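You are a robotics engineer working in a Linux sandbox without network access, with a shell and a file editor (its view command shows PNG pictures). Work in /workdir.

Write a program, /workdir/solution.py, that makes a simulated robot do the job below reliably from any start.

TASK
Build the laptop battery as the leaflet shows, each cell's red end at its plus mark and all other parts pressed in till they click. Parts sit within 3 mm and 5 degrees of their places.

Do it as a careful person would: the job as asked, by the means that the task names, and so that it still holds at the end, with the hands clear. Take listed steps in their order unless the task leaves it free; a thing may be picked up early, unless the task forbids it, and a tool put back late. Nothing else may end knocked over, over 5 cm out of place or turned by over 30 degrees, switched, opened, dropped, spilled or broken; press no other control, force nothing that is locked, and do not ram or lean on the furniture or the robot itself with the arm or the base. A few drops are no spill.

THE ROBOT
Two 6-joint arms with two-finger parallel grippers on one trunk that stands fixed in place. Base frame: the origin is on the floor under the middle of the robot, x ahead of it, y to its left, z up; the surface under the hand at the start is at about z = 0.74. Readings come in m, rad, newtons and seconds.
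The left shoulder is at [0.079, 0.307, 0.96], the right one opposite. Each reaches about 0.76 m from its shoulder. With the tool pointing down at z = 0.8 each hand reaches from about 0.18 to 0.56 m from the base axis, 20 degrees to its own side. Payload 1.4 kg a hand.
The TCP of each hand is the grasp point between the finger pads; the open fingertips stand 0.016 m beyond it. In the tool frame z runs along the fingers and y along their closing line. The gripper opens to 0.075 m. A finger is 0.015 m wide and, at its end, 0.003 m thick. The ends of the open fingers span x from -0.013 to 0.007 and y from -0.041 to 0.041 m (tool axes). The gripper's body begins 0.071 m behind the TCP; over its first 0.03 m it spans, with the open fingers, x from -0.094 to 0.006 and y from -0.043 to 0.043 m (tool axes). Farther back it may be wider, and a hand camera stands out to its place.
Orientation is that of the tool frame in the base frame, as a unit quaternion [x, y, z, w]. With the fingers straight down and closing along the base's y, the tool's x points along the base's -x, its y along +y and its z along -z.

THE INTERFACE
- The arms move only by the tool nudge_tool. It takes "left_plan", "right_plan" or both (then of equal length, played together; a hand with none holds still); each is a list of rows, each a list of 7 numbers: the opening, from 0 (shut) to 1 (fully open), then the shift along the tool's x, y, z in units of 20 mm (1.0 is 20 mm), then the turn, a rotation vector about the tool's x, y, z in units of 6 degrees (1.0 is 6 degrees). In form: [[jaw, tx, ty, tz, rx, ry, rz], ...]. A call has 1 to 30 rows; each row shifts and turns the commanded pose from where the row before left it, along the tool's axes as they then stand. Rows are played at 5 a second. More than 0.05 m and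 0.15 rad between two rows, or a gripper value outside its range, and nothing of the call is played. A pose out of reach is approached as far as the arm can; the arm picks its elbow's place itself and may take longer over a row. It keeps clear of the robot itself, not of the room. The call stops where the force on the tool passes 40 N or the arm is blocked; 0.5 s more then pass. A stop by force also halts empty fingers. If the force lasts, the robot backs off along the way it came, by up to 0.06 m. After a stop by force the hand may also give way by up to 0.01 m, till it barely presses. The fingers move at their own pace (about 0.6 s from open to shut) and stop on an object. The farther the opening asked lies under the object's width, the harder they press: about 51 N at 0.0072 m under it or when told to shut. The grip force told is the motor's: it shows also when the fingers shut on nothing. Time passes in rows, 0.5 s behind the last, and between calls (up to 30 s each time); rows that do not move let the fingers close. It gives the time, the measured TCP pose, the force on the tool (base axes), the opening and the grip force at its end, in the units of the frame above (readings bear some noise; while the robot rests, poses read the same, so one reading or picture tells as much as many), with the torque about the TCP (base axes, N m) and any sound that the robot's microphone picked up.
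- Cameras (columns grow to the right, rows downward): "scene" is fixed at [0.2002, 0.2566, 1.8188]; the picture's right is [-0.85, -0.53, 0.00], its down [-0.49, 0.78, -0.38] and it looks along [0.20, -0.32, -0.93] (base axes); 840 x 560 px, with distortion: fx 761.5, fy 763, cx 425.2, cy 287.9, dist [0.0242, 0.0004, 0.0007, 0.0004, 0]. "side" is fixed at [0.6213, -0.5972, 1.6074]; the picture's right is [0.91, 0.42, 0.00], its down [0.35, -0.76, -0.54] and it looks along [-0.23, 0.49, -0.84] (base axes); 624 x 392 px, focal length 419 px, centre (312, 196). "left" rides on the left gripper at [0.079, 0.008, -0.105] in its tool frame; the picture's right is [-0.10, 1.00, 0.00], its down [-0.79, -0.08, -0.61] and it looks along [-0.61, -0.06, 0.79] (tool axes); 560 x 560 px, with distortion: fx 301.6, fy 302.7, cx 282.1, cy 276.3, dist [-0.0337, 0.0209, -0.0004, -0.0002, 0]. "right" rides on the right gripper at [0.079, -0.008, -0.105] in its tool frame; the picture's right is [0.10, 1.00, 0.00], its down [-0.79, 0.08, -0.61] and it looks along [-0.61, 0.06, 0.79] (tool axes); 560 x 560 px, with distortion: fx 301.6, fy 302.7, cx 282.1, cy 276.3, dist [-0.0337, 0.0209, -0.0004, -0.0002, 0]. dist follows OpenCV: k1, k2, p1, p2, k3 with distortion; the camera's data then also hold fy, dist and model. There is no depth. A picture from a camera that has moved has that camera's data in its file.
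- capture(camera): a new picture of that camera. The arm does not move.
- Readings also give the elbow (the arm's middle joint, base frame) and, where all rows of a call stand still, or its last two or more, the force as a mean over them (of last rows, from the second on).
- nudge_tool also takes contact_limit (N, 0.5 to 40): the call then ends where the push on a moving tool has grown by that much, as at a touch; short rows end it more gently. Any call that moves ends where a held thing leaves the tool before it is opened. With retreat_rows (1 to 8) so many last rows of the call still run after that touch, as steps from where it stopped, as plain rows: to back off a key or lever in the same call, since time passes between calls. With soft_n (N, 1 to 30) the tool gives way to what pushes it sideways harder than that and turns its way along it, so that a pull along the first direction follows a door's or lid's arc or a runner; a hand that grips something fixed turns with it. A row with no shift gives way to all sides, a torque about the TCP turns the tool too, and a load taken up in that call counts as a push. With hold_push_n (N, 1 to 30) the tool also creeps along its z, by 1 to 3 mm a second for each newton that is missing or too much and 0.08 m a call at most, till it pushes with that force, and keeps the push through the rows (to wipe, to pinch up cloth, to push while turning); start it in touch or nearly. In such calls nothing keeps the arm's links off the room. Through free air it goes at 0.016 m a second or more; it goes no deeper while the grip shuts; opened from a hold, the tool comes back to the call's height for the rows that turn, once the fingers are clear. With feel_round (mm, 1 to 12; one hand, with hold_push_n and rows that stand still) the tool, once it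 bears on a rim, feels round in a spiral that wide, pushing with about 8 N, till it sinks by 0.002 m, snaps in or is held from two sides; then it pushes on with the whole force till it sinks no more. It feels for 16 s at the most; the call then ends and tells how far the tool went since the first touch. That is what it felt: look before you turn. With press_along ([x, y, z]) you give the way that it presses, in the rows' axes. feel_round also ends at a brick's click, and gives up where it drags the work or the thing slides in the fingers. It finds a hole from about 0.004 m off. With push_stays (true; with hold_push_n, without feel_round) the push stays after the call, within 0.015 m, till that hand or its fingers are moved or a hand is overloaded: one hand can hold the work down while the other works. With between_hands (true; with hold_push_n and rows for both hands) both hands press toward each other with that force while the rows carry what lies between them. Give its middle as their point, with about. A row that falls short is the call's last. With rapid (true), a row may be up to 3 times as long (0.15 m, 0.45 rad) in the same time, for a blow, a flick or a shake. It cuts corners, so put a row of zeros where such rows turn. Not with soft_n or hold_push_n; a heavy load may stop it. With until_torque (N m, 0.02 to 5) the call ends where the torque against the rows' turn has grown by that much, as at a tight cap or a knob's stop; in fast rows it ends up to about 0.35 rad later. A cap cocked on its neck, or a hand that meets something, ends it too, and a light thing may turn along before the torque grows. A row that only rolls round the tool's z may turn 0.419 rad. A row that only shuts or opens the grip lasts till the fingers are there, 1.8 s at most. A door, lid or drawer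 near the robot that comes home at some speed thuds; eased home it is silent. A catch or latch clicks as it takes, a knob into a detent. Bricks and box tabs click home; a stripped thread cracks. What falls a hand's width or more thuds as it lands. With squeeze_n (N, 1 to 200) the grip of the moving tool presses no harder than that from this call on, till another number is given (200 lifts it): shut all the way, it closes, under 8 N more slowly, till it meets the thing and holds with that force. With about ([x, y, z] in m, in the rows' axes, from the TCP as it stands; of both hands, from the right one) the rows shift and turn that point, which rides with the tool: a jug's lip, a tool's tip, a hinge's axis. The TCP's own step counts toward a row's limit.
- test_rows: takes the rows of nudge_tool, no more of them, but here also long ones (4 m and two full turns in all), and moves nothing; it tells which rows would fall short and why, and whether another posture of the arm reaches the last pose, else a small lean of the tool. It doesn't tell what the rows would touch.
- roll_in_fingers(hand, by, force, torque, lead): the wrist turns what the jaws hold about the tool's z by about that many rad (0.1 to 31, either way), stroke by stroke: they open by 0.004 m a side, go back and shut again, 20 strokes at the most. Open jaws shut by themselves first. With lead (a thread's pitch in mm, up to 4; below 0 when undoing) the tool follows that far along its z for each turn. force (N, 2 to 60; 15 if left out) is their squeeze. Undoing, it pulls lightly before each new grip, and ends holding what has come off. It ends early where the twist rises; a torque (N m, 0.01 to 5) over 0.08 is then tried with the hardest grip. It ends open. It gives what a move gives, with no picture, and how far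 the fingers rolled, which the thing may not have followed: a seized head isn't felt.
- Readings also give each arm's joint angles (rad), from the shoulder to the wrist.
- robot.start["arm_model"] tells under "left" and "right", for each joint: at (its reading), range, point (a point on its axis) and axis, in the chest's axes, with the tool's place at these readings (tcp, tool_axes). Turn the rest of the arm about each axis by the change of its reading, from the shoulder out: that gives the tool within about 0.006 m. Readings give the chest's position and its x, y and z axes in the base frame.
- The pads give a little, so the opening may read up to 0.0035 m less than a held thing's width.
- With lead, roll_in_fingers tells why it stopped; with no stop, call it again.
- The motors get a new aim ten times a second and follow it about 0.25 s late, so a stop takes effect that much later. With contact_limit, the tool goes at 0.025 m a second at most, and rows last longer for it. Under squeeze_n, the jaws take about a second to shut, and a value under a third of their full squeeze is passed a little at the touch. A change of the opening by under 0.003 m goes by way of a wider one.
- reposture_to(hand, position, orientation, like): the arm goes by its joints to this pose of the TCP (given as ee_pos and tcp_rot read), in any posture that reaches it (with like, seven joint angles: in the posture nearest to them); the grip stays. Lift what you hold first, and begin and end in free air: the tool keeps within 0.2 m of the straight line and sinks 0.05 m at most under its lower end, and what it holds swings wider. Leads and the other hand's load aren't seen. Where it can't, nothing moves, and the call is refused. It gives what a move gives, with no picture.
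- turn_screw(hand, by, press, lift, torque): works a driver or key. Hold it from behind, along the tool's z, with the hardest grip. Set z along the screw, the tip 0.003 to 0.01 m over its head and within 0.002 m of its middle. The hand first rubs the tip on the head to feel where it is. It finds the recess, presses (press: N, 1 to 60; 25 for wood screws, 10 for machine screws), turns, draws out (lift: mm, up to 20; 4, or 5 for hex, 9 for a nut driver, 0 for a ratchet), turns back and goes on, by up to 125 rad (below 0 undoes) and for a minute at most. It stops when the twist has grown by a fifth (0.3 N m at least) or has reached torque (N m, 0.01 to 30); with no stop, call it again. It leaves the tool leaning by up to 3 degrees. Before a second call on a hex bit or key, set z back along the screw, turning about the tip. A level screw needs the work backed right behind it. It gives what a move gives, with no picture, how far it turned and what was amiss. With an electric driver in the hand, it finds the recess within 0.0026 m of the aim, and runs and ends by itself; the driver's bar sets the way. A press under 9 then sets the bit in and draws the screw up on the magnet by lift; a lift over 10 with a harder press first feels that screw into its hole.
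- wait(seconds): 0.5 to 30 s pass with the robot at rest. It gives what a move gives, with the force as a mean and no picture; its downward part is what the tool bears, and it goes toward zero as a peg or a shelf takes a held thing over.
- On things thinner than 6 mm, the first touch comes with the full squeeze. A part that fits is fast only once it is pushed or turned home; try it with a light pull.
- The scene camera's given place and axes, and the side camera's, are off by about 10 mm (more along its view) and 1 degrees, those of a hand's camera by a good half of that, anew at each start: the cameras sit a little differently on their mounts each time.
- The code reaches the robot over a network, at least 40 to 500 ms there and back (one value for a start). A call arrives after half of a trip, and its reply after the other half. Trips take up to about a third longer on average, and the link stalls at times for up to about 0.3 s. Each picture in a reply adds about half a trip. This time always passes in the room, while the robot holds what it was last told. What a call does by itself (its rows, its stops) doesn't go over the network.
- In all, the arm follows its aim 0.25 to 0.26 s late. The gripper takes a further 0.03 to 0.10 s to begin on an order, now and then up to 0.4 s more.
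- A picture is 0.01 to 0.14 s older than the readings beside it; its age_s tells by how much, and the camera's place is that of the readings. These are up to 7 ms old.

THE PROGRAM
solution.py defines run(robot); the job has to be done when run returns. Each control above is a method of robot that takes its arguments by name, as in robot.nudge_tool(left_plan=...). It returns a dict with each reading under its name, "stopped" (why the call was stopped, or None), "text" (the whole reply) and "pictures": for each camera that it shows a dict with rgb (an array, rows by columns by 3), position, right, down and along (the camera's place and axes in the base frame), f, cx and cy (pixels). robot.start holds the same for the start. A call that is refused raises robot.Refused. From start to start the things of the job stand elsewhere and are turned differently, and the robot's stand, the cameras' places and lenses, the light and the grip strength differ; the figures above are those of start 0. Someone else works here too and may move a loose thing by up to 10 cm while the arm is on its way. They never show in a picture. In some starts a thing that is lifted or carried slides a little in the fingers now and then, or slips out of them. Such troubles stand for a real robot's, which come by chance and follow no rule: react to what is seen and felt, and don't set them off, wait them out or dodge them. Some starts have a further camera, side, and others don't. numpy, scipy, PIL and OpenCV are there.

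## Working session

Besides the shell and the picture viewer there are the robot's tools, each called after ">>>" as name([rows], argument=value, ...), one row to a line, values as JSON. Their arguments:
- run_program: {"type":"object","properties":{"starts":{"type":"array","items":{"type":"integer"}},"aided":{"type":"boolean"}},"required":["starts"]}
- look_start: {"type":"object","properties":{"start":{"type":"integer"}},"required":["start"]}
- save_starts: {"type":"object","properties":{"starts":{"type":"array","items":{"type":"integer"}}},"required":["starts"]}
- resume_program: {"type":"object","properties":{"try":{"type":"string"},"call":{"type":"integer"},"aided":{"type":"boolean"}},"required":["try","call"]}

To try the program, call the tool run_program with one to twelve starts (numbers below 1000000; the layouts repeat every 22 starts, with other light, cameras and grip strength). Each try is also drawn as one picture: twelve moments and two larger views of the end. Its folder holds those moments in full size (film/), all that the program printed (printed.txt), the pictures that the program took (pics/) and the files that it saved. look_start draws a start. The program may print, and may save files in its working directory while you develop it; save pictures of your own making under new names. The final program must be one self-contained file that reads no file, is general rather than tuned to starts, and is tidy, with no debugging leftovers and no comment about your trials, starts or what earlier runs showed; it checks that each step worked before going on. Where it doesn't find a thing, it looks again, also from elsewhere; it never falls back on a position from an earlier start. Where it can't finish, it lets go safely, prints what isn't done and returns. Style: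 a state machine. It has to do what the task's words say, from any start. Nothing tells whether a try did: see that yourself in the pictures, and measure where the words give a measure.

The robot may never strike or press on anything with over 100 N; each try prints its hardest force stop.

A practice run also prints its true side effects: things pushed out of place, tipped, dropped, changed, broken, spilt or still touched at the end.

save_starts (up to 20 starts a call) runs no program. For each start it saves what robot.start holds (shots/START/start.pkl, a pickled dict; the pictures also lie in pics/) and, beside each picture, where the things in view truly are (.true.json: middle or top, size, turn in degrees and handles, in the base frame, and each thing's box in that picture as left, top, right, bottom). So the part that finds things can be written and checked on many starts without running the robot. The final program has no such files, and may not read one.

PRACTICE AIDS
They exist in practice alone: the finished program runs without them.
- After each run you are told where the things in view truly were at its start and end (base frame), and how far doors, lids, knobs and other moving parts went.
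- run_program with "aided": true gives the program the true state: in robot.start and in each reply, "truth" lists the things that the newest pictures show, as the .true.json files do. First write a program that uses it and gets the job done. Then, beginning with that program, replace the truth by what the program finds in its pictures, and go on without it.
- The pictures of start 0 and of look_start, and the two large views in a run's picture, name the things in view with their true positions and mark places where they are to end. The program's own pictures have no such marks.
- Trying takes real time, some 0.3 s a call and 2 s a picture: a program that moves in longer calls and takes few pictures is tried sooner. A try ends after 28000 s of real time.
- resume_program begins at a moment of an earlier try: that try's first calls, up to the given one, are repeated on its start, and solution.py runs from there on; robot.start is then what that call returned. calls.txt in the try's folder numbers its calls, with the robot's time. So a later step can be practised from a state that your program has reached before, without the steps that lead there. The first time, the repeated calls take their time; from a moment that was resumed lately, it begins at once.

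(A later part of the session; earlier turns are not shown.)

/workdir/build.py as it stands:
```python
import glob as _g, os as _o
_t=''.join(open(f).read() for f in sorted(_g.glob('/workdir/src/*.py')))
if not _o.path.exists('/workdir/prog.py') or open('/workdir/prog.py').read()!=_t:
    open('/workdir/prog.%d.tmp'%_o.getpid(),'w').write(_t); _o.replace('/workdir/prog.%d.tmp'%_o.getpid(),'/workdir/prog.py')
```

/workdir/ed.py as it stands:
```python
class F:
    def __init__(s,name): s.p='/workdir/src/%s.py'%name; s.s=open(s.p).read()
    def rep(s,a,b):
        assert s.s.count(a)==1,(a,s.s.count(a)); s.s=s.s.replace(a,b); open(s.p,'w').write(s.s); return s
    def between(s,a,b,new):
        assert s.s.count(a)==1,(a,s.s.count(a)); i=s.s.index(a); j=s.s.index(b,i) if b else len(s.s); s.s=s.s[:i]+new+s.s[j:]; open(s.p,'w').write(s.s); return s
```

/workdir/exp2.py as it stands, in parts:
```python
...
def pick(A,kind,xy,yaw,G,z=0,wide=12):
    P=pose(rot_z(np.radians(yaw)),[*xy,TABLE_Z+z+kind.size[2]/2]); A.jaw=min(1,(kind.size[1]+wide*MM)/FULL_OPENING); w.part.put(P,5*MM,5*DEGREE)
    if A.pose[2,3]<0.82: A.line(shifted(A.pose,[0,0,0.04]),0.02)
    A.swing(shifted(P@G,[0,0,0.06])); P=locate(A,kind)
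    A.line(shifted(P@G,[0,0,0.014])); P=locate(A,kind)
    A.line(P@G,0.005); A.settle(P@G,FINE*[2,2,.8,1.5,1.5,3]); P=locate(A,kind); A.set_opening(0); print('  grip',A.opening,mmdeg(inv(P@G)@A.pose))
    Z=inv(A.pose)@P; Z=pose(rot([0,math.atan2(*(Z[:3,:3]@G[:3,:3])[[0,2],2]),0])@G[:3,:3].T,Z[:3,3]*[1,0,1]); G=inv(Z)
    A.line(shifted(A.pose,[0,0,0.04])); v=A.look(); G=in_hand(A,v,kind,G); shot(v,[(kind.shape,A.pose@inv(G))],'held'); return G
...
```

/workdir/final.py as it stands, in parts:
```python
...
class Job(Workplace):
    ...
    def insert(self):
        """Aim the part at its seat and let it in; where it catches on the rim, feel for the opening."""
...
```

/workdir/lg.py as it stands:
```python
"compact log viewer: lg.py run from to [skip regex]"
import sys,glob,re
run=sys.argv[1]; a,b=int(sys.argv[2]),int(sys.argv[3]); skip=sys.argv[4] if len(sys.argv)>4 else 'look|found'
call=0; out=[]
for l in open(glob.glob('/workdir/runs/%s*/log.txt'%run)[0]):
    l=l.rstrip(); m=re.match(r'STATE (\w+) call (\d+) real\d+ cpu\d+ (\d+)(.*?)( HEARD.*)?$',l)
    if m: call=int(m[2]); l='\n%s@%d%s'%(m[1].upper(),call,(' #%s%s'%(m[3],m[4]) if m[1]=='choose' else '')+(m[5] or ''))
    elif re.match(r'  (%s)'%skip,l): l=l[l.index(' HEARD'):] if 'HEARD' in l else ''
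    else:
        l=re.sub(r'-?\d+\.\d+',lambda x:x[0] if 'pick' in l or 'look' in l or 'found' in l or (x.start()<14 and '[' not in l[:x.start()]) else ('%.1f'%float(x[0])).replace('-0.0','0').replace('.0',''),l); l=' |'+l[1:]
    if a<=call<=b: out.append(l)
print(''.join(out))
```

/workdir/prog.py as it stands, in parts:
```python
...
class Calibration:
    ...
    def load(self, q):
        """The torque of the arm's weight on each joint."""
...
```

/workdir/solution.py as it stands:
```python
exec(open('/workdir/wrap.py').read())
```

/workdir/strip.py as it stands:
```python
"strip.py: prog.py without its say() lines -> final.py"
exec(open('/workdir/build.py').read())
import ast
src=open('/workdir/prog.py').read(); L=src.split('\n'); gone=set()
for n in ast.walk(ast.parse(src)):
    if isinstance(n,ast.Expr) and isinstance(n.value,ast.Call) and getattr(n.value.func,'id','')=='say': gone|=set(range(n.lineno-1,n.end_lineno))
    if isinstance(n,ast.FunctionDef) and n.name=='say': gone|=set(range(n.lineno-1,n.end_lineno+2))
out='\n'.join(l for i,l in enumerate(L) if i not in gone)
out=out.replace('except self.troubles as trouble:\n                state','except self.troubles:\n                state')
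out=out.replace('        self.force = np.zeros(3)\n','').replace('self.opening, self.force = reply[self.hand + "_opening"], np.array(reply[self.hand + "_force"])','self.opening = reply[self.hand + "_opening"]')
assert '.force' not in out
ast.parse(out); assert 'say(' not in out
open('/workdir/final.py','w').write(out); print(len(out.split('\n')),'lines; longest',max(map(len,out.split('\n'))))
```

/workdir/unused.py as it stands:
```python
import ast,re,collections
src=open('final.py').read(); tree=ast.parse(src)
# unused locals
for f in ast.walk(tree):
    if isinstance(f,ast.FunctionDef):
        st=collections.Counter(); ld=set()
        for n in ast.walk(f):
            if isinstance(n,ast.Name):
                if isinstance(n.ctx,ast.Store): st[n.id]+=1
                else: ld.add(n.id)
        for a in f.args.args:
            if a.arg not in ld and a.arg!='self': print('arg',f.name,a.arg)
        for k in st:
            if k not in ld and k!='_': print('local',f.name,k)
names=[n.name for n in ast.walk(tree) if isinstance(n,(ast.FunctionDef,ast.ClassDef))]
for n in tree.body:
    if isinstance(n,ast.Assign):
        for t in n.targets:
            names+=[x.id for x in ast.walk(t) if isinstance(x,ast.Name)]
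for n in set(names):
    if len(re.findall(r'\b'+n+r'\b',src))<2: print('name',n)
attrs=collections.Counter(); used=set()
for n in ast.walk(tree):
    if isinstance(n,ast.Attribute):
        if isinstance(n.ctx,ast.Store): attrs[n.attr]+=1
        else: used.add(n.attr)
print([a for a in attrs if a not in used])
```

View /workdir/v/ends.png

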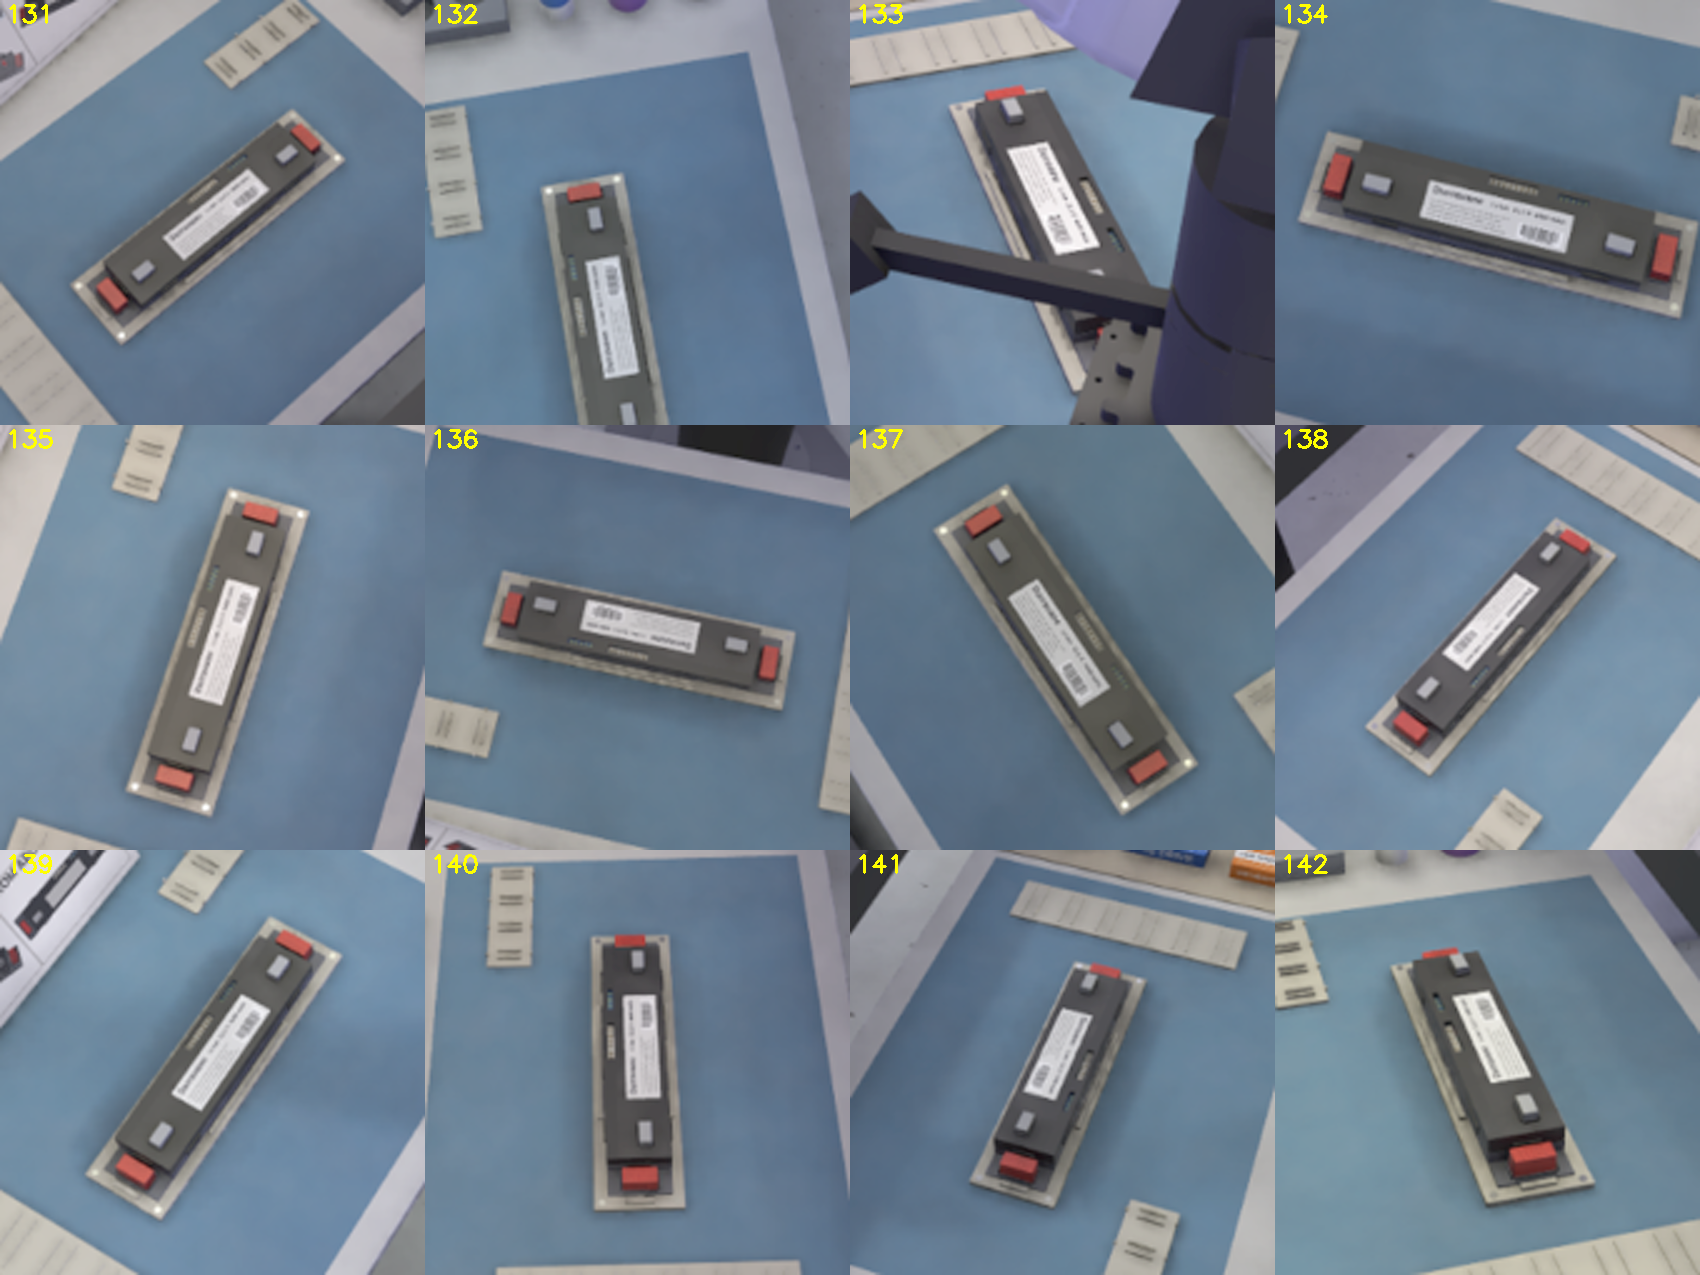

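```bash
cd /workdir; python lg.py 059_start134 884 965 "look|found" | cut -c1-420; python lg.py 059_start137 953 1006 "look|found" | cut -c1-420;  python lg.py 059_start136 760 800 "look|found" | cut -c1-420
```

```text
TICK_OFF@884
CHOOSE@884 #17 grey pad | pick right 2.13e-15 direct [0.354 -0.268 0.744] yaw -78 tilt 0 toolyaw -258 open 23.2 w 11.2 along -0
APPROACH@884 | locate 0.815 [0.2 0.5 0.2 0.1 0.2 2] | share 0.938
GRIP@888 | locate 0.782 [0.1 0.4 -0.1 0.3 0.8 -2.5] | share 0.786 | gripped 0.0098 [-0.6 -0.5 -0.2 0.2 0 -0.1]
LIFT@894 | lifted [1.1 0.6 13.8] [0.5 0.4 -1.1] | hold 0.849 [-1.8 -0.1 0 0 0 -0.1] [35, 93]
CARRY@897 | hold 0.811 [-0.2 0 0 0 0 0] [100, 100]
INSERT@900 | hold 0.83 [0 0.1 0 0 0 -0.1] [102, 102] | settled [-0.5 -0.2 6 0.1 -0.1 0] F [-1.2 -1 0.5] | lowered [-0.8 1.5 0.7 0.3 0.1 0] F [-1.6 0.4 1.5]
RELEASE@908 | opened
CHECK@911 | inspect 0.903 [-0.6 0.3 2.2 1.3 -0.7 -9.6]
PRESS@912 | tap 6 [0.7 0.9 0.7] | tap 11 [0.5 0.4 -0.8] HEARD snap | tapped HEARD pop | inspect 0.694 [-1.1 0.1 2.2 0.3 -0.8 -5.9] | tap 8 [0.7 0.8 -0.5] HEARD snap | tapped HEARD pop | inspect 0.722 [-1.5 0.1 1.7 -0.3 -0.8 -2.6] | tap 8 [0.3 0.6 0.1] HEARD snap | tapped
TICK_OFF@933
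CHOOSE@933 #18 grey pad | pick right 12.4 direct [0.422 -0.173 0.744] yaw 144 tilt 18 toolyaw -36 open 23.2 w 11.2 along 0
APPROACH@933 | locate 0.891 [1.4 0.5 1.1 0 0.6 0] | share 0.921
GRIP@935 | locate 0.829 [1.6 0.1 1.4 -0.1 1.1 -0.1] | share 0.979 | gripped 0.0098 [-0.4 -1.1 0.6 0.3 0.1 0.2]
LIFT@941 | lifted [-0.4 -0.1 13.1] [-0.3 0.5 -1.7] | hold 0.175 [1.3 -0.1 0 0 0 0] [13, 13]
CARRY@944 | hold 0.5 [0.6 0.1 0 0 0 0] [32, 31]
INSERT@947 | hold 0.725 [-0.6 0 0 0 0 0] [44, 43] | settled [-0.3 -0.4 4.8 0 -0.1 0.1] F [-1.2 -1.2 0.3] | lowered [-1.8 0.8 2.1 0.2 0.4 0.1] F [-1 0.7 0.4] | rub [0 -0.7 0] [-1.2 0.4 -1.2 -0.1 -0.1 0] F [-3.3 -3.2 2.1] HEARD snap
RELEASE@953 | opened HEARD pop
CHECK@956 | inspect 0.955 [-0.5 -0.2 1.4 0.3 -1.2 0.5]
PRESS@957 | tap 6 [-0.8 -0.1 -1.1] HEARD snap | tapped
TICK_OFF@963
CHOOSE@963 #19
FINISH@963

TICK_OFF@953
CHOOSE@953 #17 grey pad | pick right 2.13e-15 direct [0.414 -0.077 0.744] yaw -33 tilt 0 toolyaw -33 open 23.2 w 11.2 along 0
APPROACH@953 | locate 0.723 [-0.1 -0.3 0.5 -0.1 -0.5 0] | share 0.915
GRIP@957 | locate 0.579 [0.1 0.4 -0.3 1 -0.4 -0.9] | share 0.938 | gripped 0.0096 [0 -1.5 -1.5 0 -0.1 0.1]
LIFT@965 | lifted [0.2 0.1 13.6] [-0.7 -0.4 -0.4] | hold 0.705 [1.2 -0.2 0 0 0 0.1] [54, 45]
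CARRY@968 | hold 0.8 [0.3 0 0 0 0 0] [60, 60]
INSERT@971 | hold 0.7 [0 0 0 0 0 0] [50, 50] | settled [0.4 -0.2 5.5 -0.2 -0.3 0] F [-1.1 -0.4 -1.3] | lowered [0.2 1.4 1.4 0 0.1 -0.1] F [-1.1 0.1 1.7]
RELEASE@979 | opened
CHECK@982 | inspect 0.945 [0.6 -1.9 2.9 0.1 1.2 -0.6]
PRESS@983 | tap 6 [-1 -2.1 -0.3] | tap 11 [-1.5 -2.4 -1.5] | tap 16 [-2.2 -2.6 -2.2] | tapped | inspect 0.929 [0.9 0.8 2.3 -0.3 0.8 6.2] | tap 8 [-1.4 -0.5 -1.5] HEARD snap | tapped HEARD pop | inspect 0.709 [1.3 0.5 1.4 0.7 1 2.1] | tap 8 [0.4 -0.9 -0.9] HEARD snap | tapped
TICK_OFF@1006
CHOOSE@1006 #18 grey pad | pick right 24 direct [0.413 -0.133 0.744] yaw 28 tilt 30 toolyaw 28 open 23.2 w 11.2 along -0
APPROACH@1006 | locate 0.879 [-1.4 -0.5 0.6 0.2 -0.5 0.4] | share 0.99

LIFT@761 | lifted [0 0.1 12.7] [0.5 -0.1 -1.4] | hold 0.815 [0.1 0.1 2.4 -1 -0.1 -0.3] [338, 337]
CARRY@764 | hold 0.81 [0 0 0 -0.2 0 0] [341, 342]
INSERT@768 HEARD pop | hold 0.904 [-0.1 0 0.1 0.4 0.1 0] [404, 405] | settled [0.3 0.5 10.6 0.1 0.1 0] F [-1.9 -0.9 0] HEARD snap
RELEASE@775 | opened
CHECK@778
CHECK_LID@778 | inspect 0.535 [1.2 2.5 4.3 -7.2 -0.2 0.1] | pinched 0.056 | inspect 0.505 [0.1 -0.1 0.6 0.8 -0.1 0]
PRESS@786 | tap 6 [0.9 0.8 0.8] | tap 11 [0.2 0.6 -0.8] | tap 16 [0 0.4 -1.3] | tapped HEARD snap
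TICK_OFF@794
CHOOSE@794 #15 locking tab | pick right 0.8 direct [0.295 -0.044 0.748] yaw -92 tilt 0 toolyaw 88 open 42.0 w 30.0 along -0
APPROACH@794 | locate 0.91 [-0.6 -0.5 1 -0.3 0.8 0.2] | share 0.993
GRIP@796 | locate 0.764 [0.3 -0.1 0.6 -0.2 1.4 0.2] | share 0.979 | gripped 0.0288 [-0.3 -0.8 -0.7 0.2 0.1 0]
```

```bash
cd /workdir; python lg.py 059_start142 828 990 "look|found" | cut -c1-620; python lg.py 059_start131 155 279 "look|found" | cut -c1-700
```

```text
TICK_OFF@828
CHOOSE@828 #16 locking tab | pick right 19 direct [0.453 -0.247 0.748] yaw 105 tilt 30 toolyaw -75 open 42.0 w 30.0 along 0
APPROACH@828 | locate 0.958 [2 -0.9 0.9 0.1 1.9 -0.3] | share 1
GRIP@831 | locate 0.936 [0.7 -0.1 0.6 0.1 1.8 -0.1] | share 1 | gripped 0.0287 [0.1 0.7 -0.8 -0.1 0.1 0.2]
LIFT@838 | lifted [0 0.2 13.2] [-0.8 0.4 -1.2] | hold 0.806 [-0.4 -0.1 0 0 0 -0.1] [109, 111]
CARRY@841 | hold 1 [0.2 0.1 0 0 0 -0.1] [135, 135]
INSERT@845 | hold 1 [-0.2 0 0 0 0 -0.1] [72, 72] | settled [-0.1 0.3 6.8 0.2 -0.2 0] F [0.3 -0.3 -0.6] | lowered [-0.3 0.1 2.3 0.1 0.1 0.1] F [-0.1 0.1 1.3]
RELEASE@850
INSERT@851 | hold 1 [0 0 0 0 0 -0.1] [73, 73] | settled [0.1 -0.2 6.5 0.2 0.2 0.1] F [0.6 0.7 0.7] | lowered [-1.8 1.2 1.9 0.1 0.2 -0.1] F [-1.9 -2.1 0.1]
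RELEASE@855 | opened
CHECK@858 | inspect 0.675 [0 0.3 1.4 0.8 -1 1.9]
PRESS@859 | tap 6 [-3 -3.5 -2.2] | tap 11 [-3.4 -3.9 -3.5] | tap 16 [-4 -4.6 -5.4] | tapped | inspect 0.719 [0.1 0 1.5 0.8 -2.5 0.9] | tap 8 [0.1 -1.3 -1.8] | tap 16 [-0.3 -2.4 -3] | tapped | inspect 0.707 [-0.4 0.2 1.4 0.8 -1.8 1.1] | tap 8 [-1.3 -1.9 -1.9] | tap 16 [-1.7 -3 -3.2] | tapped | inspect 0.689 [-0.4 0 1.4 0.6 -0.5 0.7] | tap 12 [-2.5 0.5 -2.2] | tap 24 [-4.6 -3.5 -6.1] | tapped | inspect 0.65 [-1.1 0.3 0.7 0 0.1 0]
JUDGE_WAY_UP@894
TAKE_BACK@894
CHOOSE@894 #16 locking tab | pick left 0.8 direct [0.358 0.167 0.760] yaw -91 tilt 0 toolyaw 89 open 42.0 w 30.0 along -0
APPROACH@894 | locate 0.579 [2.5 -0.2 0.5 0.2 0.7 -0.1] | share 0.9
GRIP@898 | locate 0.62 [0 -0.4 0 -0.3 1.6 0.2] | share 0.947 | gripped 0.0291 [0.1 0.4 -0.4 0.1 0 0]
LIFT@904 | lifted [0.1 -0.1 12.6] [-0.3 0 -1.3] | follows 0.968 0.1 | hold 0.928 [-0.1 0.1 0 0 0 0] [383, 383]
SET_DOWN@908 | hold 0.758 [0.5 0 0 0 0 0] [295, 296] | lowered [0 1 2.1 0.3 -0.1 0] F [-1.3 1 3.3] | opened
CHOOSE@918 #16 locking tab | pick left 0.8 direct [0.451 0.041 0.748] yaw 59 tilt 0 toolyaw -121 open 42.0 w 30.0 along -0
APPROACH@918 | locate 0.944 [-0.5 1.5 1.8 0.1 0.3 -0.1] | share 0.993
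GRIP@921 | locate 0.898 [0.2 0.3 0.4 0 1.2 -0.1] | share 1 | gripped 0.0289 [-0.1 -0.4 1.2 0.2 0.1 -0.1]
LIFT@929 | lifted [0.4 -0.5 12.7] [0.9 0.2 -1.1] | hold 0.767 [0.6 0 0 0 0 0] [295, 295]
CARRY@932 | hold 0.935 [-0.4 0 0 0 0 0] [372, 372]
INSERT@937 | hold 0.935 [0.1 0.1 0 0 0 0] [368, 363] | settled [-0.3 0.2 6.7 0.1 0.2 0] F [0.2 0.4 0.4] | lowered [0.6 -0.6 0.6 -0.2 -0.1 -0.1] F [-0.5 -0.6 0.8]
RELEASE@945 | opened
CHECK@948 | inspect 0.613 [-1 0.3 2 0.1 -1.3 -0.1]
PRESS@949 | tap 6 [-0.1 0.2 -0.9] HEARD snap | tapped
TICK_OFF@955
CHOOSE@955 #17 grey pad | pick right 2.13e-15 direct [0.365 -0.213 0.744] yaw 171 tilt 0 toolyaw -9 open 23.2 w 11.2 along 0
APPROACH@955 | locate 0.733 [-0.3 0.3 0.1 0.2 0.1 0.8] | share 0.913
GRIP@960 | locate 0.781 [0.7 0.2 1.9 0.9 0.8 0.1] | share 0.842 | gripped 0.0099 [0.3 0.1 -0.3 0 0.1 0]
LIFT@968 | lifted [1 0.3 14.1] [0.2 -0.2 -2] | hold 0.7 [-0.1 -0.1 0 0 0 0.1] [77, 80]
CARRY@971 | hold 0.7 [0 0 0 0 0 0] [60, 60]
INSERT@974 | hold 0.844 [-0.3 -0.2 0 0 0 0.1] [105, 105] | settled [-0.1 -0.5 5.3 0 -0.1 -0.2] F [0.3 -0.2 0.8] | lowered [0.5 -0.6 0.5 0.1 0.1 0] F [0.3 -0.2 0.1]
RELEASE@978 | opened
CHECK@981 | inspect 0.938 [-1.1 0.1 2 -0.4 -1 2]
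PRESS@982 | tap 6 [-1.2 -0.8 -0.8] HEARD snap | tapped
TICK_OFF@988
CHOOSE@988 #18 grey pad | pick right 31.1 STAGED [0.253 -0.216 0.744] yaw -173 tilt 0 toolyaw 7 open 23.2 w 11.2 along -0
APPROACH@988 | locate 0.491 [-0.8 0.6 0 0.4 0.2 -0.5] | share 0.825
GRIP@990 | locate 0.603 [1 0 1.4 0.9 0.7 -0.2] | share 0.802 | gripped 0.0099 [-0.8 -0.9 -0.6 0.2 0 0]

TICK_OFF@155
CHOOSE@155 #2 contact plate | pick left 20.5 direct [0.565 0.146 0.749] yaw 131 tilt 30 toolyaw -49 open 17.0 w 5.0 along 0
APPROACH@155 | locate 0.836 [-1.7 -0.7 -0.8 0.3 0.1 -0.4] | share 0.986
GRIP@160 | locate 0.749 [-0.3 0.1 -1.2 0.1 0 -0.3] | share 0.957 | gripped 0.0033 [-0.1 0.4 -0.4 0.1 0.1 -0.1]
LIFT@168 | lifted [-0.7 0.1 10.7] [0.4 0.3 -0.6] | hold 0.771 [0.7 -0.7 0 -0.1 0 -1.1] [11, 10]
CARRY@171 | hold 0.585 [-0.4 0.1 0 0 0 -0.7] [11, 11]
INSERT@175 | hold 0.642 [-0.5 0.7 0 0 0 0.3] [10, 8] | settled [0.2 0.1 10.5 -0.1 -0.2 0] F [-0.4 1.2 0.2] | lowered [-2.5 1.5 8 0.3 0.6 0.1] F [0.1 0.8 3.6] | rub [0 0.7 0] [-2 1.5 7.5 0.2 0.3 0] F [-1.1 0.7 2.7] | rub [0 1.1 0] [-2 1.1 7.6 0.2 0.4 0] F [1.5 -1.7 3] | rub [0 1.5 0] [-1.5 0.8 7.6 0.1 0.4 0] F [1 -0.8 2.6] | rub [0 1.9 0] [-1.9 -0.6 7.5 0.1 0.3 0.1] F [-0.3 -0.5 3.1] | rub [0 2.3 0] [-0.6 -3.2 7 -0.2 0.3 -0.1] F [0.6 -2.8 2.2] | rub [-1.9 0 0] [0.3 -2 7 -0.1 -0.1 0.1] F [-0.1 1.2 4] | rub [-2.3 0 0] [2.6 -0.4 6.8 -0.3 -0.1 -0.3] F [2.8 -0.2 1.1]
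INSERT@188 | hold 0.736 [-0.5 0 0 0 0 0.4] [13, 13] | settled [-0.3 -0.3 10.1 0.2 -0.1 0] F [-0.1 -0.4 0.4] | lowered [-2.7 1.3 8.1 0.4 0.6 0] F [-0.5 0 2.7] | rub [-0.7 0 0] [-2.8 1.1 8 0 0 -0.2] F [-0.7 -0.2 3.4] | rub [-1.1 0 0] [-2.8 1 8.1 0.1 0.1 -0.1] F [0.7 -0.7 2.9] | rub [-1.5 0 0] [-2.6 1 7.8 0.1 0.1 -0.1] F [0.6 -0.1 5.4] | rub [-1.9 0 0] [-2.5 1 8 0.1 0.1 -0.1] F [1.2 -0.7 3.6] | rub [-2.3 0 0] [-2 0.8 7.5 0.2 0.1 -0.1] F [1.5 0.3 5.8] | rub [0 1.9 0] [-2.1 -0.8 7.8 -0.1 0.3 0.1] F [1.2 -2.1 1.2] | rub [0 2.3 0] [-2.2 -3.5 7.9 0 0.5 0.1] F [0.4 -2.2 3.7] | rub [0 -1.1 0] [-2.2 -1.6 7.7 0.3 0.3 0.1] F [-1.6 0.8 3.2] | rub [0 -1.5 0] [-1.7 1.1 8.2 0.3 0.4 -0.1] F [-0.3 1 2.1] | rub
INSERT@204 | hold 0.699 [-0.1 0.1 0 0 0 0.4] [13, 11] | settled [-0.5 0 9.6 0.1 -0.1 0.2] F [0.5 0.2 0.4] | lowered [-1.7 0.5 8.1 0.1 0.5 -0.2] F [-0.2 0.9 4] | rub [-0.7 0 0] [-1.8 0.8 8 0.1 0.3 -0.3] F [0.3 1.3 4.3] | rub [-1.1 0 0] [-1.7 0.5 7.9 0 0.2 -0.1] F [-0.7 1.4 3.5] | rub [-1.5 0 0] [-1.2 0.3 7.7 0.1 0.2 -0.1] F [-0.2 0.5 4.3] | rub [-1.9 0 0] [-0.9 0.7 7.6 0.1 0.2 0.1] F [-0.2 0.1 4.4] | rub [-2.3 0 0] [-0.4 0.8 7.3 0.1 0.2 -0.1] F [-0.3 0.6 4.9] | rub [0 1.9 0] [-1.6 -0.1 7.5 -0.2 0.5 0] F [-0.4 -0.3 4.6] | rub [0 2.3 0] [-2.2 -4.2 7.7 -0.2 0.3 0.4] F [1.4 -0.5 2.3] | rub [0 -1.1 0] [-2.2 -2.6 8 0.2 0.3 0.3] F [0.5 0.8 1.7] | rub [0 -1.5 0] [-1 1.8 7.9 0.2 0.3 -0.3] F [-0.3 1.8 
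INSERT@218 | hold 0.77 [-0.4 0 0 0 0 0.6] [11, 9] | settled [-0.3 -0.3 11 0.2 0.1 -0.1] F [0.3 -0.4 0.8] | lowered [-1.6 0.7 8.1 0.3 0.4 0.1] F [-0.9 1 3.4] | rub [-0.7 0 0] [-1.4 0.6 8 0 0.1 0] F [-1.5 0.7 2.5] | rub [-1.1 0 0] [-1.2 0.7 7.8 0.1 0.1 -0.1] F [0.6 0.6 4.2] | rub [-1.5 0 0] [-0.9 0.9 7.7 0.1 0.2 0] F [0 0.8 4.5] | rub [-1.9 0 0] [-0.8 1 7.6 0.1 0.2 -0.1] F [0.4 -0.8 3.6] | rub [-2.3 0 0] [-0.6 0.8 7.4 0.1 0.2 -0.1] F [1.3 0.5 4.3] | rub [0 1.9 0] [-1.3 -0.1 7.6 -0.1 0.3 0] F [-0.9 -0.8 3.8] | rub [0 2.3 0] [-1.7 -3.7 8 -0.1 0.2 0.4] F [1.7 -2.9 0.5] | rub [1.9 0 0] [-6.2 -0.4 8.4 0.1 0.5 0.3] F [-1.8 1.7 0.2] | rub [0 -1.5 0] [-3.2 2.3 8 0.5 0.5 0.1] F [1.4 0.6 1.8]
INSERT@232 | hold 0.73 [-0.5 0.1 0 0 0 0.4] [9, 9]
JUDGE_SIDE@234
SET_DOWN@234 | hold 0.746 [2 -0.7 0 -0.1 0 -0.7] [11, 10] | lowered [-0.2 -0.7 -0.7 -0.1 0.1 0.1] F [-0.3 0.4 2.3] | opened
CHOOSE@243 #2 contact plate | pick left 0 direct [0.312 -0.063 0.749] yaw 60 tilt 0 toolyaw 60 open 17.0 w 5.0 along -0
APPROACH@243 | locate 0.898 [-0.1 0.2 0.5 -0.3 -0.5 0.6] | share 0.995
GRIP@247 | locate 0.597 [0.6 -0.2 -1.3 -0.5 0 -0.3] | share 0.9 | gripped 0.0035 [0 -0.7 0 0.2 0.1 0]
LIFT@254 | lifted [0.7 -1.3 13.9] [0.3 0.6 -1.1] | hold 0.989 [0.4 -0.3 0 -0.1 0 -0.4] [40, 40]
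CARRY@257 | hold 0.777 [-0.4 0.1 0 0 0 -0.1] [44, 44]
INSERT@261 | hold 0.872 [0 0 0 0 0 0.1] [44, 44] | settled [-0.3 0.3 9.9 0.1 0.1 0.1] F [-0.9 -0.1 0.5] | lowered [-0.2 -0.2 2.8 -0.1 -0.2 0] F [-0.5 0.2 1.1] | lowered [0 -0.2 1.4 0.1 0.1 -0.1] F [-1.4 2.1 -0.2]
RELEASE@269 | opened
CHECK@272 | inspect 0.595 [-1 0.1 2.4 -0.4 0 0.5]
PRESS@273 | tap 6 [0.2 0.2 0.2] HEARD snap | tapped
TICK_OFF@279
CHOOSE@279 #3 contact plate | pick left 48.4 STAGED [0.589 0.054 0.749] yaw 75 tilt 42 toolyaw -15 open 52.0 w 40.0 along 0
APPROACH@279 | locate 0.563 [2.4 -0.8 -1.4 -0.5 -0.1 -0.6] | share 0.776
```

```bash
cd /workdir; cat > t68.py <<'E'
import glob,re,numpy as np,pickle
rows=[]
for d in sorted(glob.glob('/workdir/runs/05[0-9]*/log.txt')+glob.glob('/workdir/runs/06*/log.txt')+glob.glob('/workdir/runs/04[4-9]*/log.txt')):
    L=open(d).read().split('\n'); cell=False; cur=None; pick=None
    for l in L:
        m=re.match(r'STATE (\w+) call (\d+) real\d+ cpu\d+ (\d+) ?(\w*)',l)
        if m:
            cell=m[4]=='cell'; n=int(m[3])
            if cur and 'pop' in l: cur['pop'].append(st+'*')
            if cur and m[1] in('take_back','tick_off','search_tray'):
                cur['out']=m[1]; rows.append(cur); cur=None
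            st=m[1]; call=m[2]; continue
        if l.startswith('  pick') and len(l.split())>3: pick=l
        if cell and l.startswith('  settled'):
            cur=dict(run=d.split('/')[-2],call=call,n=n,s=[float(x) for x in l.split('[')[1].split(']')[0].split()],ins=[],pop=[],tap=0,hand=pick.split()[1],tilt=float(pick.split('tilt')[1].split()[0]),rel=(float(pick.split('toolyaw')[1].split()[0])-float(pick.split('yaw')[1].split()[0])+180)%360-180)
        elif cell and cur and l.startswith('  inspect'):
            cur['ins'].append([float(x) for x in l.split('[')[1].split(']')[0].split()])
        elif cur and l.startswith('  tapped'): cur['tap']+=1
        if cur and 'pop' in l: cur['pop'].append(l.split()[0])
pickle.dump(rows,open('/tmp/cells.pkl','wb'))
from collections import Counter
print(len(rows),Counter(tuple(r['pop']) for r in rows),Counter(r['out'] for r in rows),np.mean([r['tap']>0 for r in rows]))
S=np.array([r['s'] for r in rows]); P=np.array([len(r['pop'])>0 for r in rows]); T=np.array([r['tap']>0 or r['out']!='tick_off' for r in rows])
def table(name,key):
    key=np.array(key); print(name,' '.join('%s: %d %.2f/%.2f |'%(k,(key==k).sum(),P[key==k].mean(),T[key==k].mean()) for k in sorted(set(key.tolist()))))
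table('x',np.clip((S[:,0]*2).round()/2,-1.5,1.5)); table('y',np.clip((S[:,1]*2).round()/2,-1.5,1.5)); table('z',np.clip(S[:,2].round(),19,24)); table('seat',[r['n'] for r in rows]); table('hand',[r['hand'] for r in rows])
table('rel',[int(round(r['rel']/90)) for r in rows]); table('tilt',[int(r['tilt']//12) for r in rows]); table('run',[r['run'][:3] for r in rows])
table('hand rel',[r['hand'][0]+str(int(round(abs(r['rel'])/90))) for r in rows])
E
python t68.py
```

```text
359 Counter({(): 286, ('opened',): 57, ('tap',): 8, ('settled',): 7, ('tap', 'tapped'): 1}) Counter({'tick_off': 355, 'take_back': 4}) 0.11420612813370473
x -1.5: 10 0.50/0.30 | -1.0: 18 0.39/0.28 | -0.5: 82 0.18/0.15 | 0.0: 145 0.20/0.10 | 0.5: 80 0.15/0.07 | 1.0: 18 0.17/0.06 | 1.5: 6 0.33/0.00 |
y -1.5: 13 0.23/0.15 | -1.0: 16 0.25/0.25 | -0.5: 76 0.25/0.08 | -0.0: 117 0.18/0.14 | 0.5: 61 0.16/0.11 | 1.0: 11 0.45/0.00 | 1.5: 65 0.17/0.09 |
z 19.0: 15 0.47/0.13 | 20.0: 64 0.27/0.16 | 21.0: 143 0.15/0.10 | 22.0: 123 0.20/0.11 | 23.0: 10 0.20/0.10 | 24.0: 4 0.25/0.00 |
seat 8: 60 0.25/0.15 | 9: 61 0.31/0.10 | 10: 60 0.15/0.08 | 11: 60 0.20/0.15 | 12: 59 0.10/0.10 | 13: 59 0.20/0.10 |
hand left: 261 0.23/0.10 | right: 98 0.14/0.15 |
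rel -2: 108 0.16/0.19 | 0: 242 0.22/0.07 | 2: 9 0.33/0.22 |
tilt 0: 254 0.18/0.09 | 1: 74 0.27/0.20 | 2: 31 0.23/0.06 |
run 044: 36 0.25/0.03 | 045: 50 0.22/0.16 | 051: 61 0.16/0.10 | 053: 66 0.20/0.15 | 056: 73 0.25/0.12 | 059: 73 0.16/0.10 |
hand rel l0: 212 0.25/0.08 | l2: 49 0.14/0.20 | r0: 30 0.03/0.07 | r2: 68 0.19/0.19 |
```

```bash
cd /workdir; cat > t69.py <<'E'
import pickle,numpy as np
from scipy.optimize import minimize
rows=pickle.load(open('/tmp/cells.pkl','rb'))
for g in ('l0','l2','r0','r2'):
    R=[r for r in rows if r['hand'][0]+str(int(round(abs(r['rel'])/90)))==g]
    S=np.array([r['s'] for r in R]); P=np.array([len(r['pop'])>0 for r in R]); T=np.array([r['tap']>0 or r['out']!='tick_off' for r in R])
    k=np.clip((S[:,0]/0.4).round()*0.4,-0.8,0.8).round(1)
    print(g,' '.join('%s: %d %.2f/%.2f |'%(u,(k==u).sum(),P[k==u].mean(),T[k==u].mean()) for u in sorted(set(k.tolist()))))
    I=np.array([r['ins'][0] for r in R]); print('   first inspect median',np.median(I,0),'tapped ones',np.median(I[T],0))
# per start clustering
from collections import defaultdict
d=defaultdict(list)
for r in rows: d[r['run']].append(len(r['pop'])>0)
print(np.bincount([sum(v) for v in d.values()]))
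for r in rows:
    if r['tap'] : print(r['run'],r['n'],r['hand'][0],int(r['rel']),r['s'][:3],r['ins'][0],r['pop'])
E
python t69.py | cut -c1-170
```

```text
l0 -0.8: 15 0.47/0.27 | -0.4: 36 0.28/0.14 | 0.0: 92 0.23/0.05 | 0.4: 53 0.17/0.04 | 0.8: 16 0.31/0.00 |
   first inspect median [-0.7845 -0.1    -1.4     0.      0.964   0.1   ] tapped ones [-0.95   -0.55    0.45    0.      0.95    1.1445]
l2 -0.8: 10 0.40/0.40 | -0.4: 17 0.12/0.24 | -0.0: 20 0.05/0.10 | 0.4: 2 0.00/0.00 |
   first inspect median [-1.8 -0.2  0.1  0.  -0.6 -0.1] tapped ones [-1.25 -0.35  1.35  0.   -1.75 -0.15]
r0 -0.8: 1 0.00/0.00 | -0.4: 6 0.00/0.00 | 0.0: 10 0.00/0.20 | 0.4: 8 0.12/0.00 | 0.8: 5 0.00/0.00 |
   first inspect median [-0.45  -0.1   -2.45   0.     0.701  0.1  ] tapped ones [-1.65 -0.4  -1.05  0.    1.2  -0.25]
r2 -0.8: 7 0.14/0.00 | -0.4: 18 0.17/0.17 | 0.0: 23 0.30/0.22 | 0.4: 12 0.17/0.25 | 0.8: 8 0.00/0.25 |
   first inspect median [-1.75 -0.05 -0.2   0.    0.05  0.1 ] tapped ones [-1.5 -0.2 -0.4  0.   0.4 -0.1]
[20 18 12  9  1]
044_start55 13 l -180 [-0.1, -0.1, 21.7] [0.1, -0.6, 6.3, -0.0, 0.2, 1.2] ['tap']
045_start66 9 r -180 [-0.0, -0.5, 21.9] [-1.3, -0.2, 1.5, -0.0, 1.6, -0.3] ['tap']
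045_start71 11 l 0 [-1.5, 4.3, 21.2] [-3.1, 0.7, 1.1, -0.0, 2.1, 0.1] []
045_start76 12 l -180 [-0.8, -0.2, 21.1] [-0.5, -0.6, 1.3, -0.0, -5.2, -0.1] []
045_start77 13 l 175 [-0.4, 0.1, 20.4] [-2.9, 0.2, 0.5, -0.0, -0.3, -0.2] ['opened']
045_start79 10 l -180 [-0.4, 0.5, 20.3] [-0.9, -0.7, 0.4, -0.0, -4.4, -0.2] []
045_start80 10 l 0 [0.6, 0.2, 21.2] [-0.2, 0.7, -0.2, 0.0, 0.4, -1.4] []
045_start81 9 l 0 [-0.4, -0.5, 20.8] [-1.4, -1.6, 1.0, -0.1, 1.7, 3.6] []
045_start81 9 l 0 [-1.7, -1.2, 20.9] [-0.5, -1.8, 0.3, -0.0, 1.1, 4.6] ['tap']
051_start104 8 r -180 [-0.5, 0.0, 21.6] [-3.2, -0.6, -2.2, 0.0, 0.1, -0.2] []
051_start104 11 r 0 [0.2, 0.3, 20.6] [-1.6, -0.3, -1.1, 0.0, 1.1, -0.2] []
051_start91 9 l 0 [-0.5, -1.3, 20.2] [-3.4, -0.8, -0.0, 0.0, -0.6, 1.5] ['opened']
051_start91 11 l 0 [0.1, -0.5, 20.6] [-1.6, 0.7, -0.7, -0.0, 2.0, 0.1] []
051_start96 11 l 0 [0.2, -0.4, 21.9] [-0.9, -1.6, 1.7, -0.1, 1.6, 3.6] ['tap']
051_start97 11 l 5 [0.0, 0.5, 20.2] [-0.1, -1.2, 0.6, -0.0, -1.0, -2.2] ['tap', 'tapped']
053_start102 8 r -180 [0.7, -0.8, 20.5] [-0.795, -0.184, 0.662, -0.001, 0.421, -0.453] []
053_start102 12 l -180 [0.2, 1.3, 21.3] [-1.8, 0.3, 0.4, -0.0, -0.8, -0.6] []
053_start102 13 l -180 [-1.1, 0.1, 21.1] [-1.9, -0.1, 1.4, -0.0, -3.0, -0.4] ['opened']
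053_start88 8 r -180 [-0.1, 0.3, 20.4] [-1.5, -0.2, 0.8, -0.0, 0.4, -0.1] []
053_start88 10 r -180 [0.3, 0.1, 21.8] [-1.7, -0.8, -1.1, 0.0, 0.5, 0.1] []
053_start88 13 r -180 [0.3, 0.0, 21.4] [-1.5, -0.4, -0.9, 0.0, -0.8, 0.1] []
053_start92 9 r -180 [1.1, 0.6, 22.0] [-4.2, -0.5, -2.4, -0.0, 0.6, 0.4] []
053_start93 13 l 0 [-0.1, 5.2, 20.1] [-1.2, -0.0, -1.3, -0.0, 0.9, 1.7] []
053_start98 12 l -180 [-0.3, 0.3, 21.5] [-1.6, 0.4, 2.5, -0.0, -2.4, 0.1] []
053_start99 13 l 175 [-2.0, -2.4, 18.9] [-0.5, -2.1, 3.0, 0.0, -0.5, 4.0] ['tap']
056_start111 9 l 0 [-0.6, 0.1, 21.4] [-0.5, -1.9, 0.1, -0.0, 0.5, 3.8] []
056_start111 11 l 0 [-0.5, 0.5, 22.2] [-0.4, 0.4, 1.2, 0.0, -0.5, 1.5] ['opened']
056_start117 8 r -180 [0.2, -0.1, 21.7] [-3.0, -0.1, -1.3, -0.0, -0.0, 0.6] ['opened']
056_start117 12 l 0 [-0.3, 4.7, 20.1] [-2.9, 1.1, 1.3, 0.0, 1.6, -0.7] []
056_start124 8 r -180 [0.3, -0.0, 21.1] [-1.4, 0.5, 0.8, 0.0, 1.6, -1.2] ['tap']
056_start125 8 l 0 [0.3, -1.1, 19.3] [-0.1, -1.7, 0.6, -0.0, 1.0, 3.2] ['tap']
056_start125 12 l -180 [-0.6, 0.2, 21.4] [-0.8, -0.7, 0.9, -0.0, -4.0, -0.2] []
056_start126 11 r 0 [-0.2, 0.2, 20.4] [-1.7, -0.5, -1.0, 0.0, 1.3, -0.3] []
056_start129 11 l 0 [0.1, 0.1, 21.4] [-1.3, -0.5, -1.2, 0.0, 1.0, -0.1] []
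059_start132 8 r -180 [0.2, -0.4, 22.1] [-2.3, -0.0, -1.0, 0.0, -0.6, 0.4] []
059_start132 10 l 0 [-0.8, 4.6, 21.2] [0.542, 0.521, -0.394, 0.002, -0.255, 0.789] []
059_start132 10 r -180 [-0.2, -0.0, 22.4] [-1.187, 0.448, 0.485, -0.0, -0.51, -0.367] []
059_start133 8 r -180 [-0.4, -0.2, 22.2] [-1.9, 0.2, -0.4, 0.0, -0.9, 0.2] []
059_start136 12 l -180 [-1.2, -0.3, 20.1] [-1.7, 0.4, 2.7, -0.0, -1.1, 0.4] []
059_start141 8 r -180 [-0.4, 1.3, 22.8] [-1.3, -0.2, 0.9, -0.0, 0.5, -0.6] ['settled']
059_start142 11 l 0 [-0.8, -1.0, 21.9] [-1.0, -0.6, 1.4, -0.0, -0.8, -0.5] ['tap']
```

```bash
cd /workdir; cat > /tmp/e.py <<'E'
import sys; sys.path.insert(0,'/workdir')
from ed import F
F('e_parts').rep("CELL: (0, 1.8)","CELL: (0, 1.4)")
E
python /tmp/e.py; python build.py; python strip.py; python unused.py; cp final.py solution.py; cp final.py final_060.py; cp -r src src_c16a; wc solution.py; grep -n -E "say\(|open\(|pickle|truth|/workdir" solution.py; python -c "import ast;ast.parse(open('solution.py').read())"; head -40 solution.py
```

```text
2560 lines; longest 140
[]
  2559  17270 133958 solution.py
"""Builds the laptop battery of the leaflet, part by part, as a state machine (see Job at the end).

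The arms first learn their own faults by looking at the tray from many postures. Each part is then found with a hand
camera by matching a drawn model of it, gripped, measured in the fingers, let into its seat and pressed till it is heard
to click.
"""
import copy
import math

import cv2
import numpy as np
from scipy.spatial.transform import Rotation

MM = 0.001
DEGREE = math.pi / 180
UP = np.array([0.0, 0.0, 1.0])


# ---------------------------------------------------------------- geometry

def unit(v):
    v = np.asarray(v, float)
    return v / np.linalg.norm(v, axis=-1, keepdims=True)


def rot(vec):
    return cv2.Rodrigues(np.asarray(vec, float).reshape(3, 1))[0]


def rotvec(R):
    return Rotation.from_matrix(R).as_rotvec()


def rot_z(a):
    return rot([0.0, 0.0, a])


def pose(R=None, p=(0.0, 0.0, 0.0)):
    """A pose, or a stack of poses, from rotations and places."""
    R = np.eye(3) if R is None else R
```

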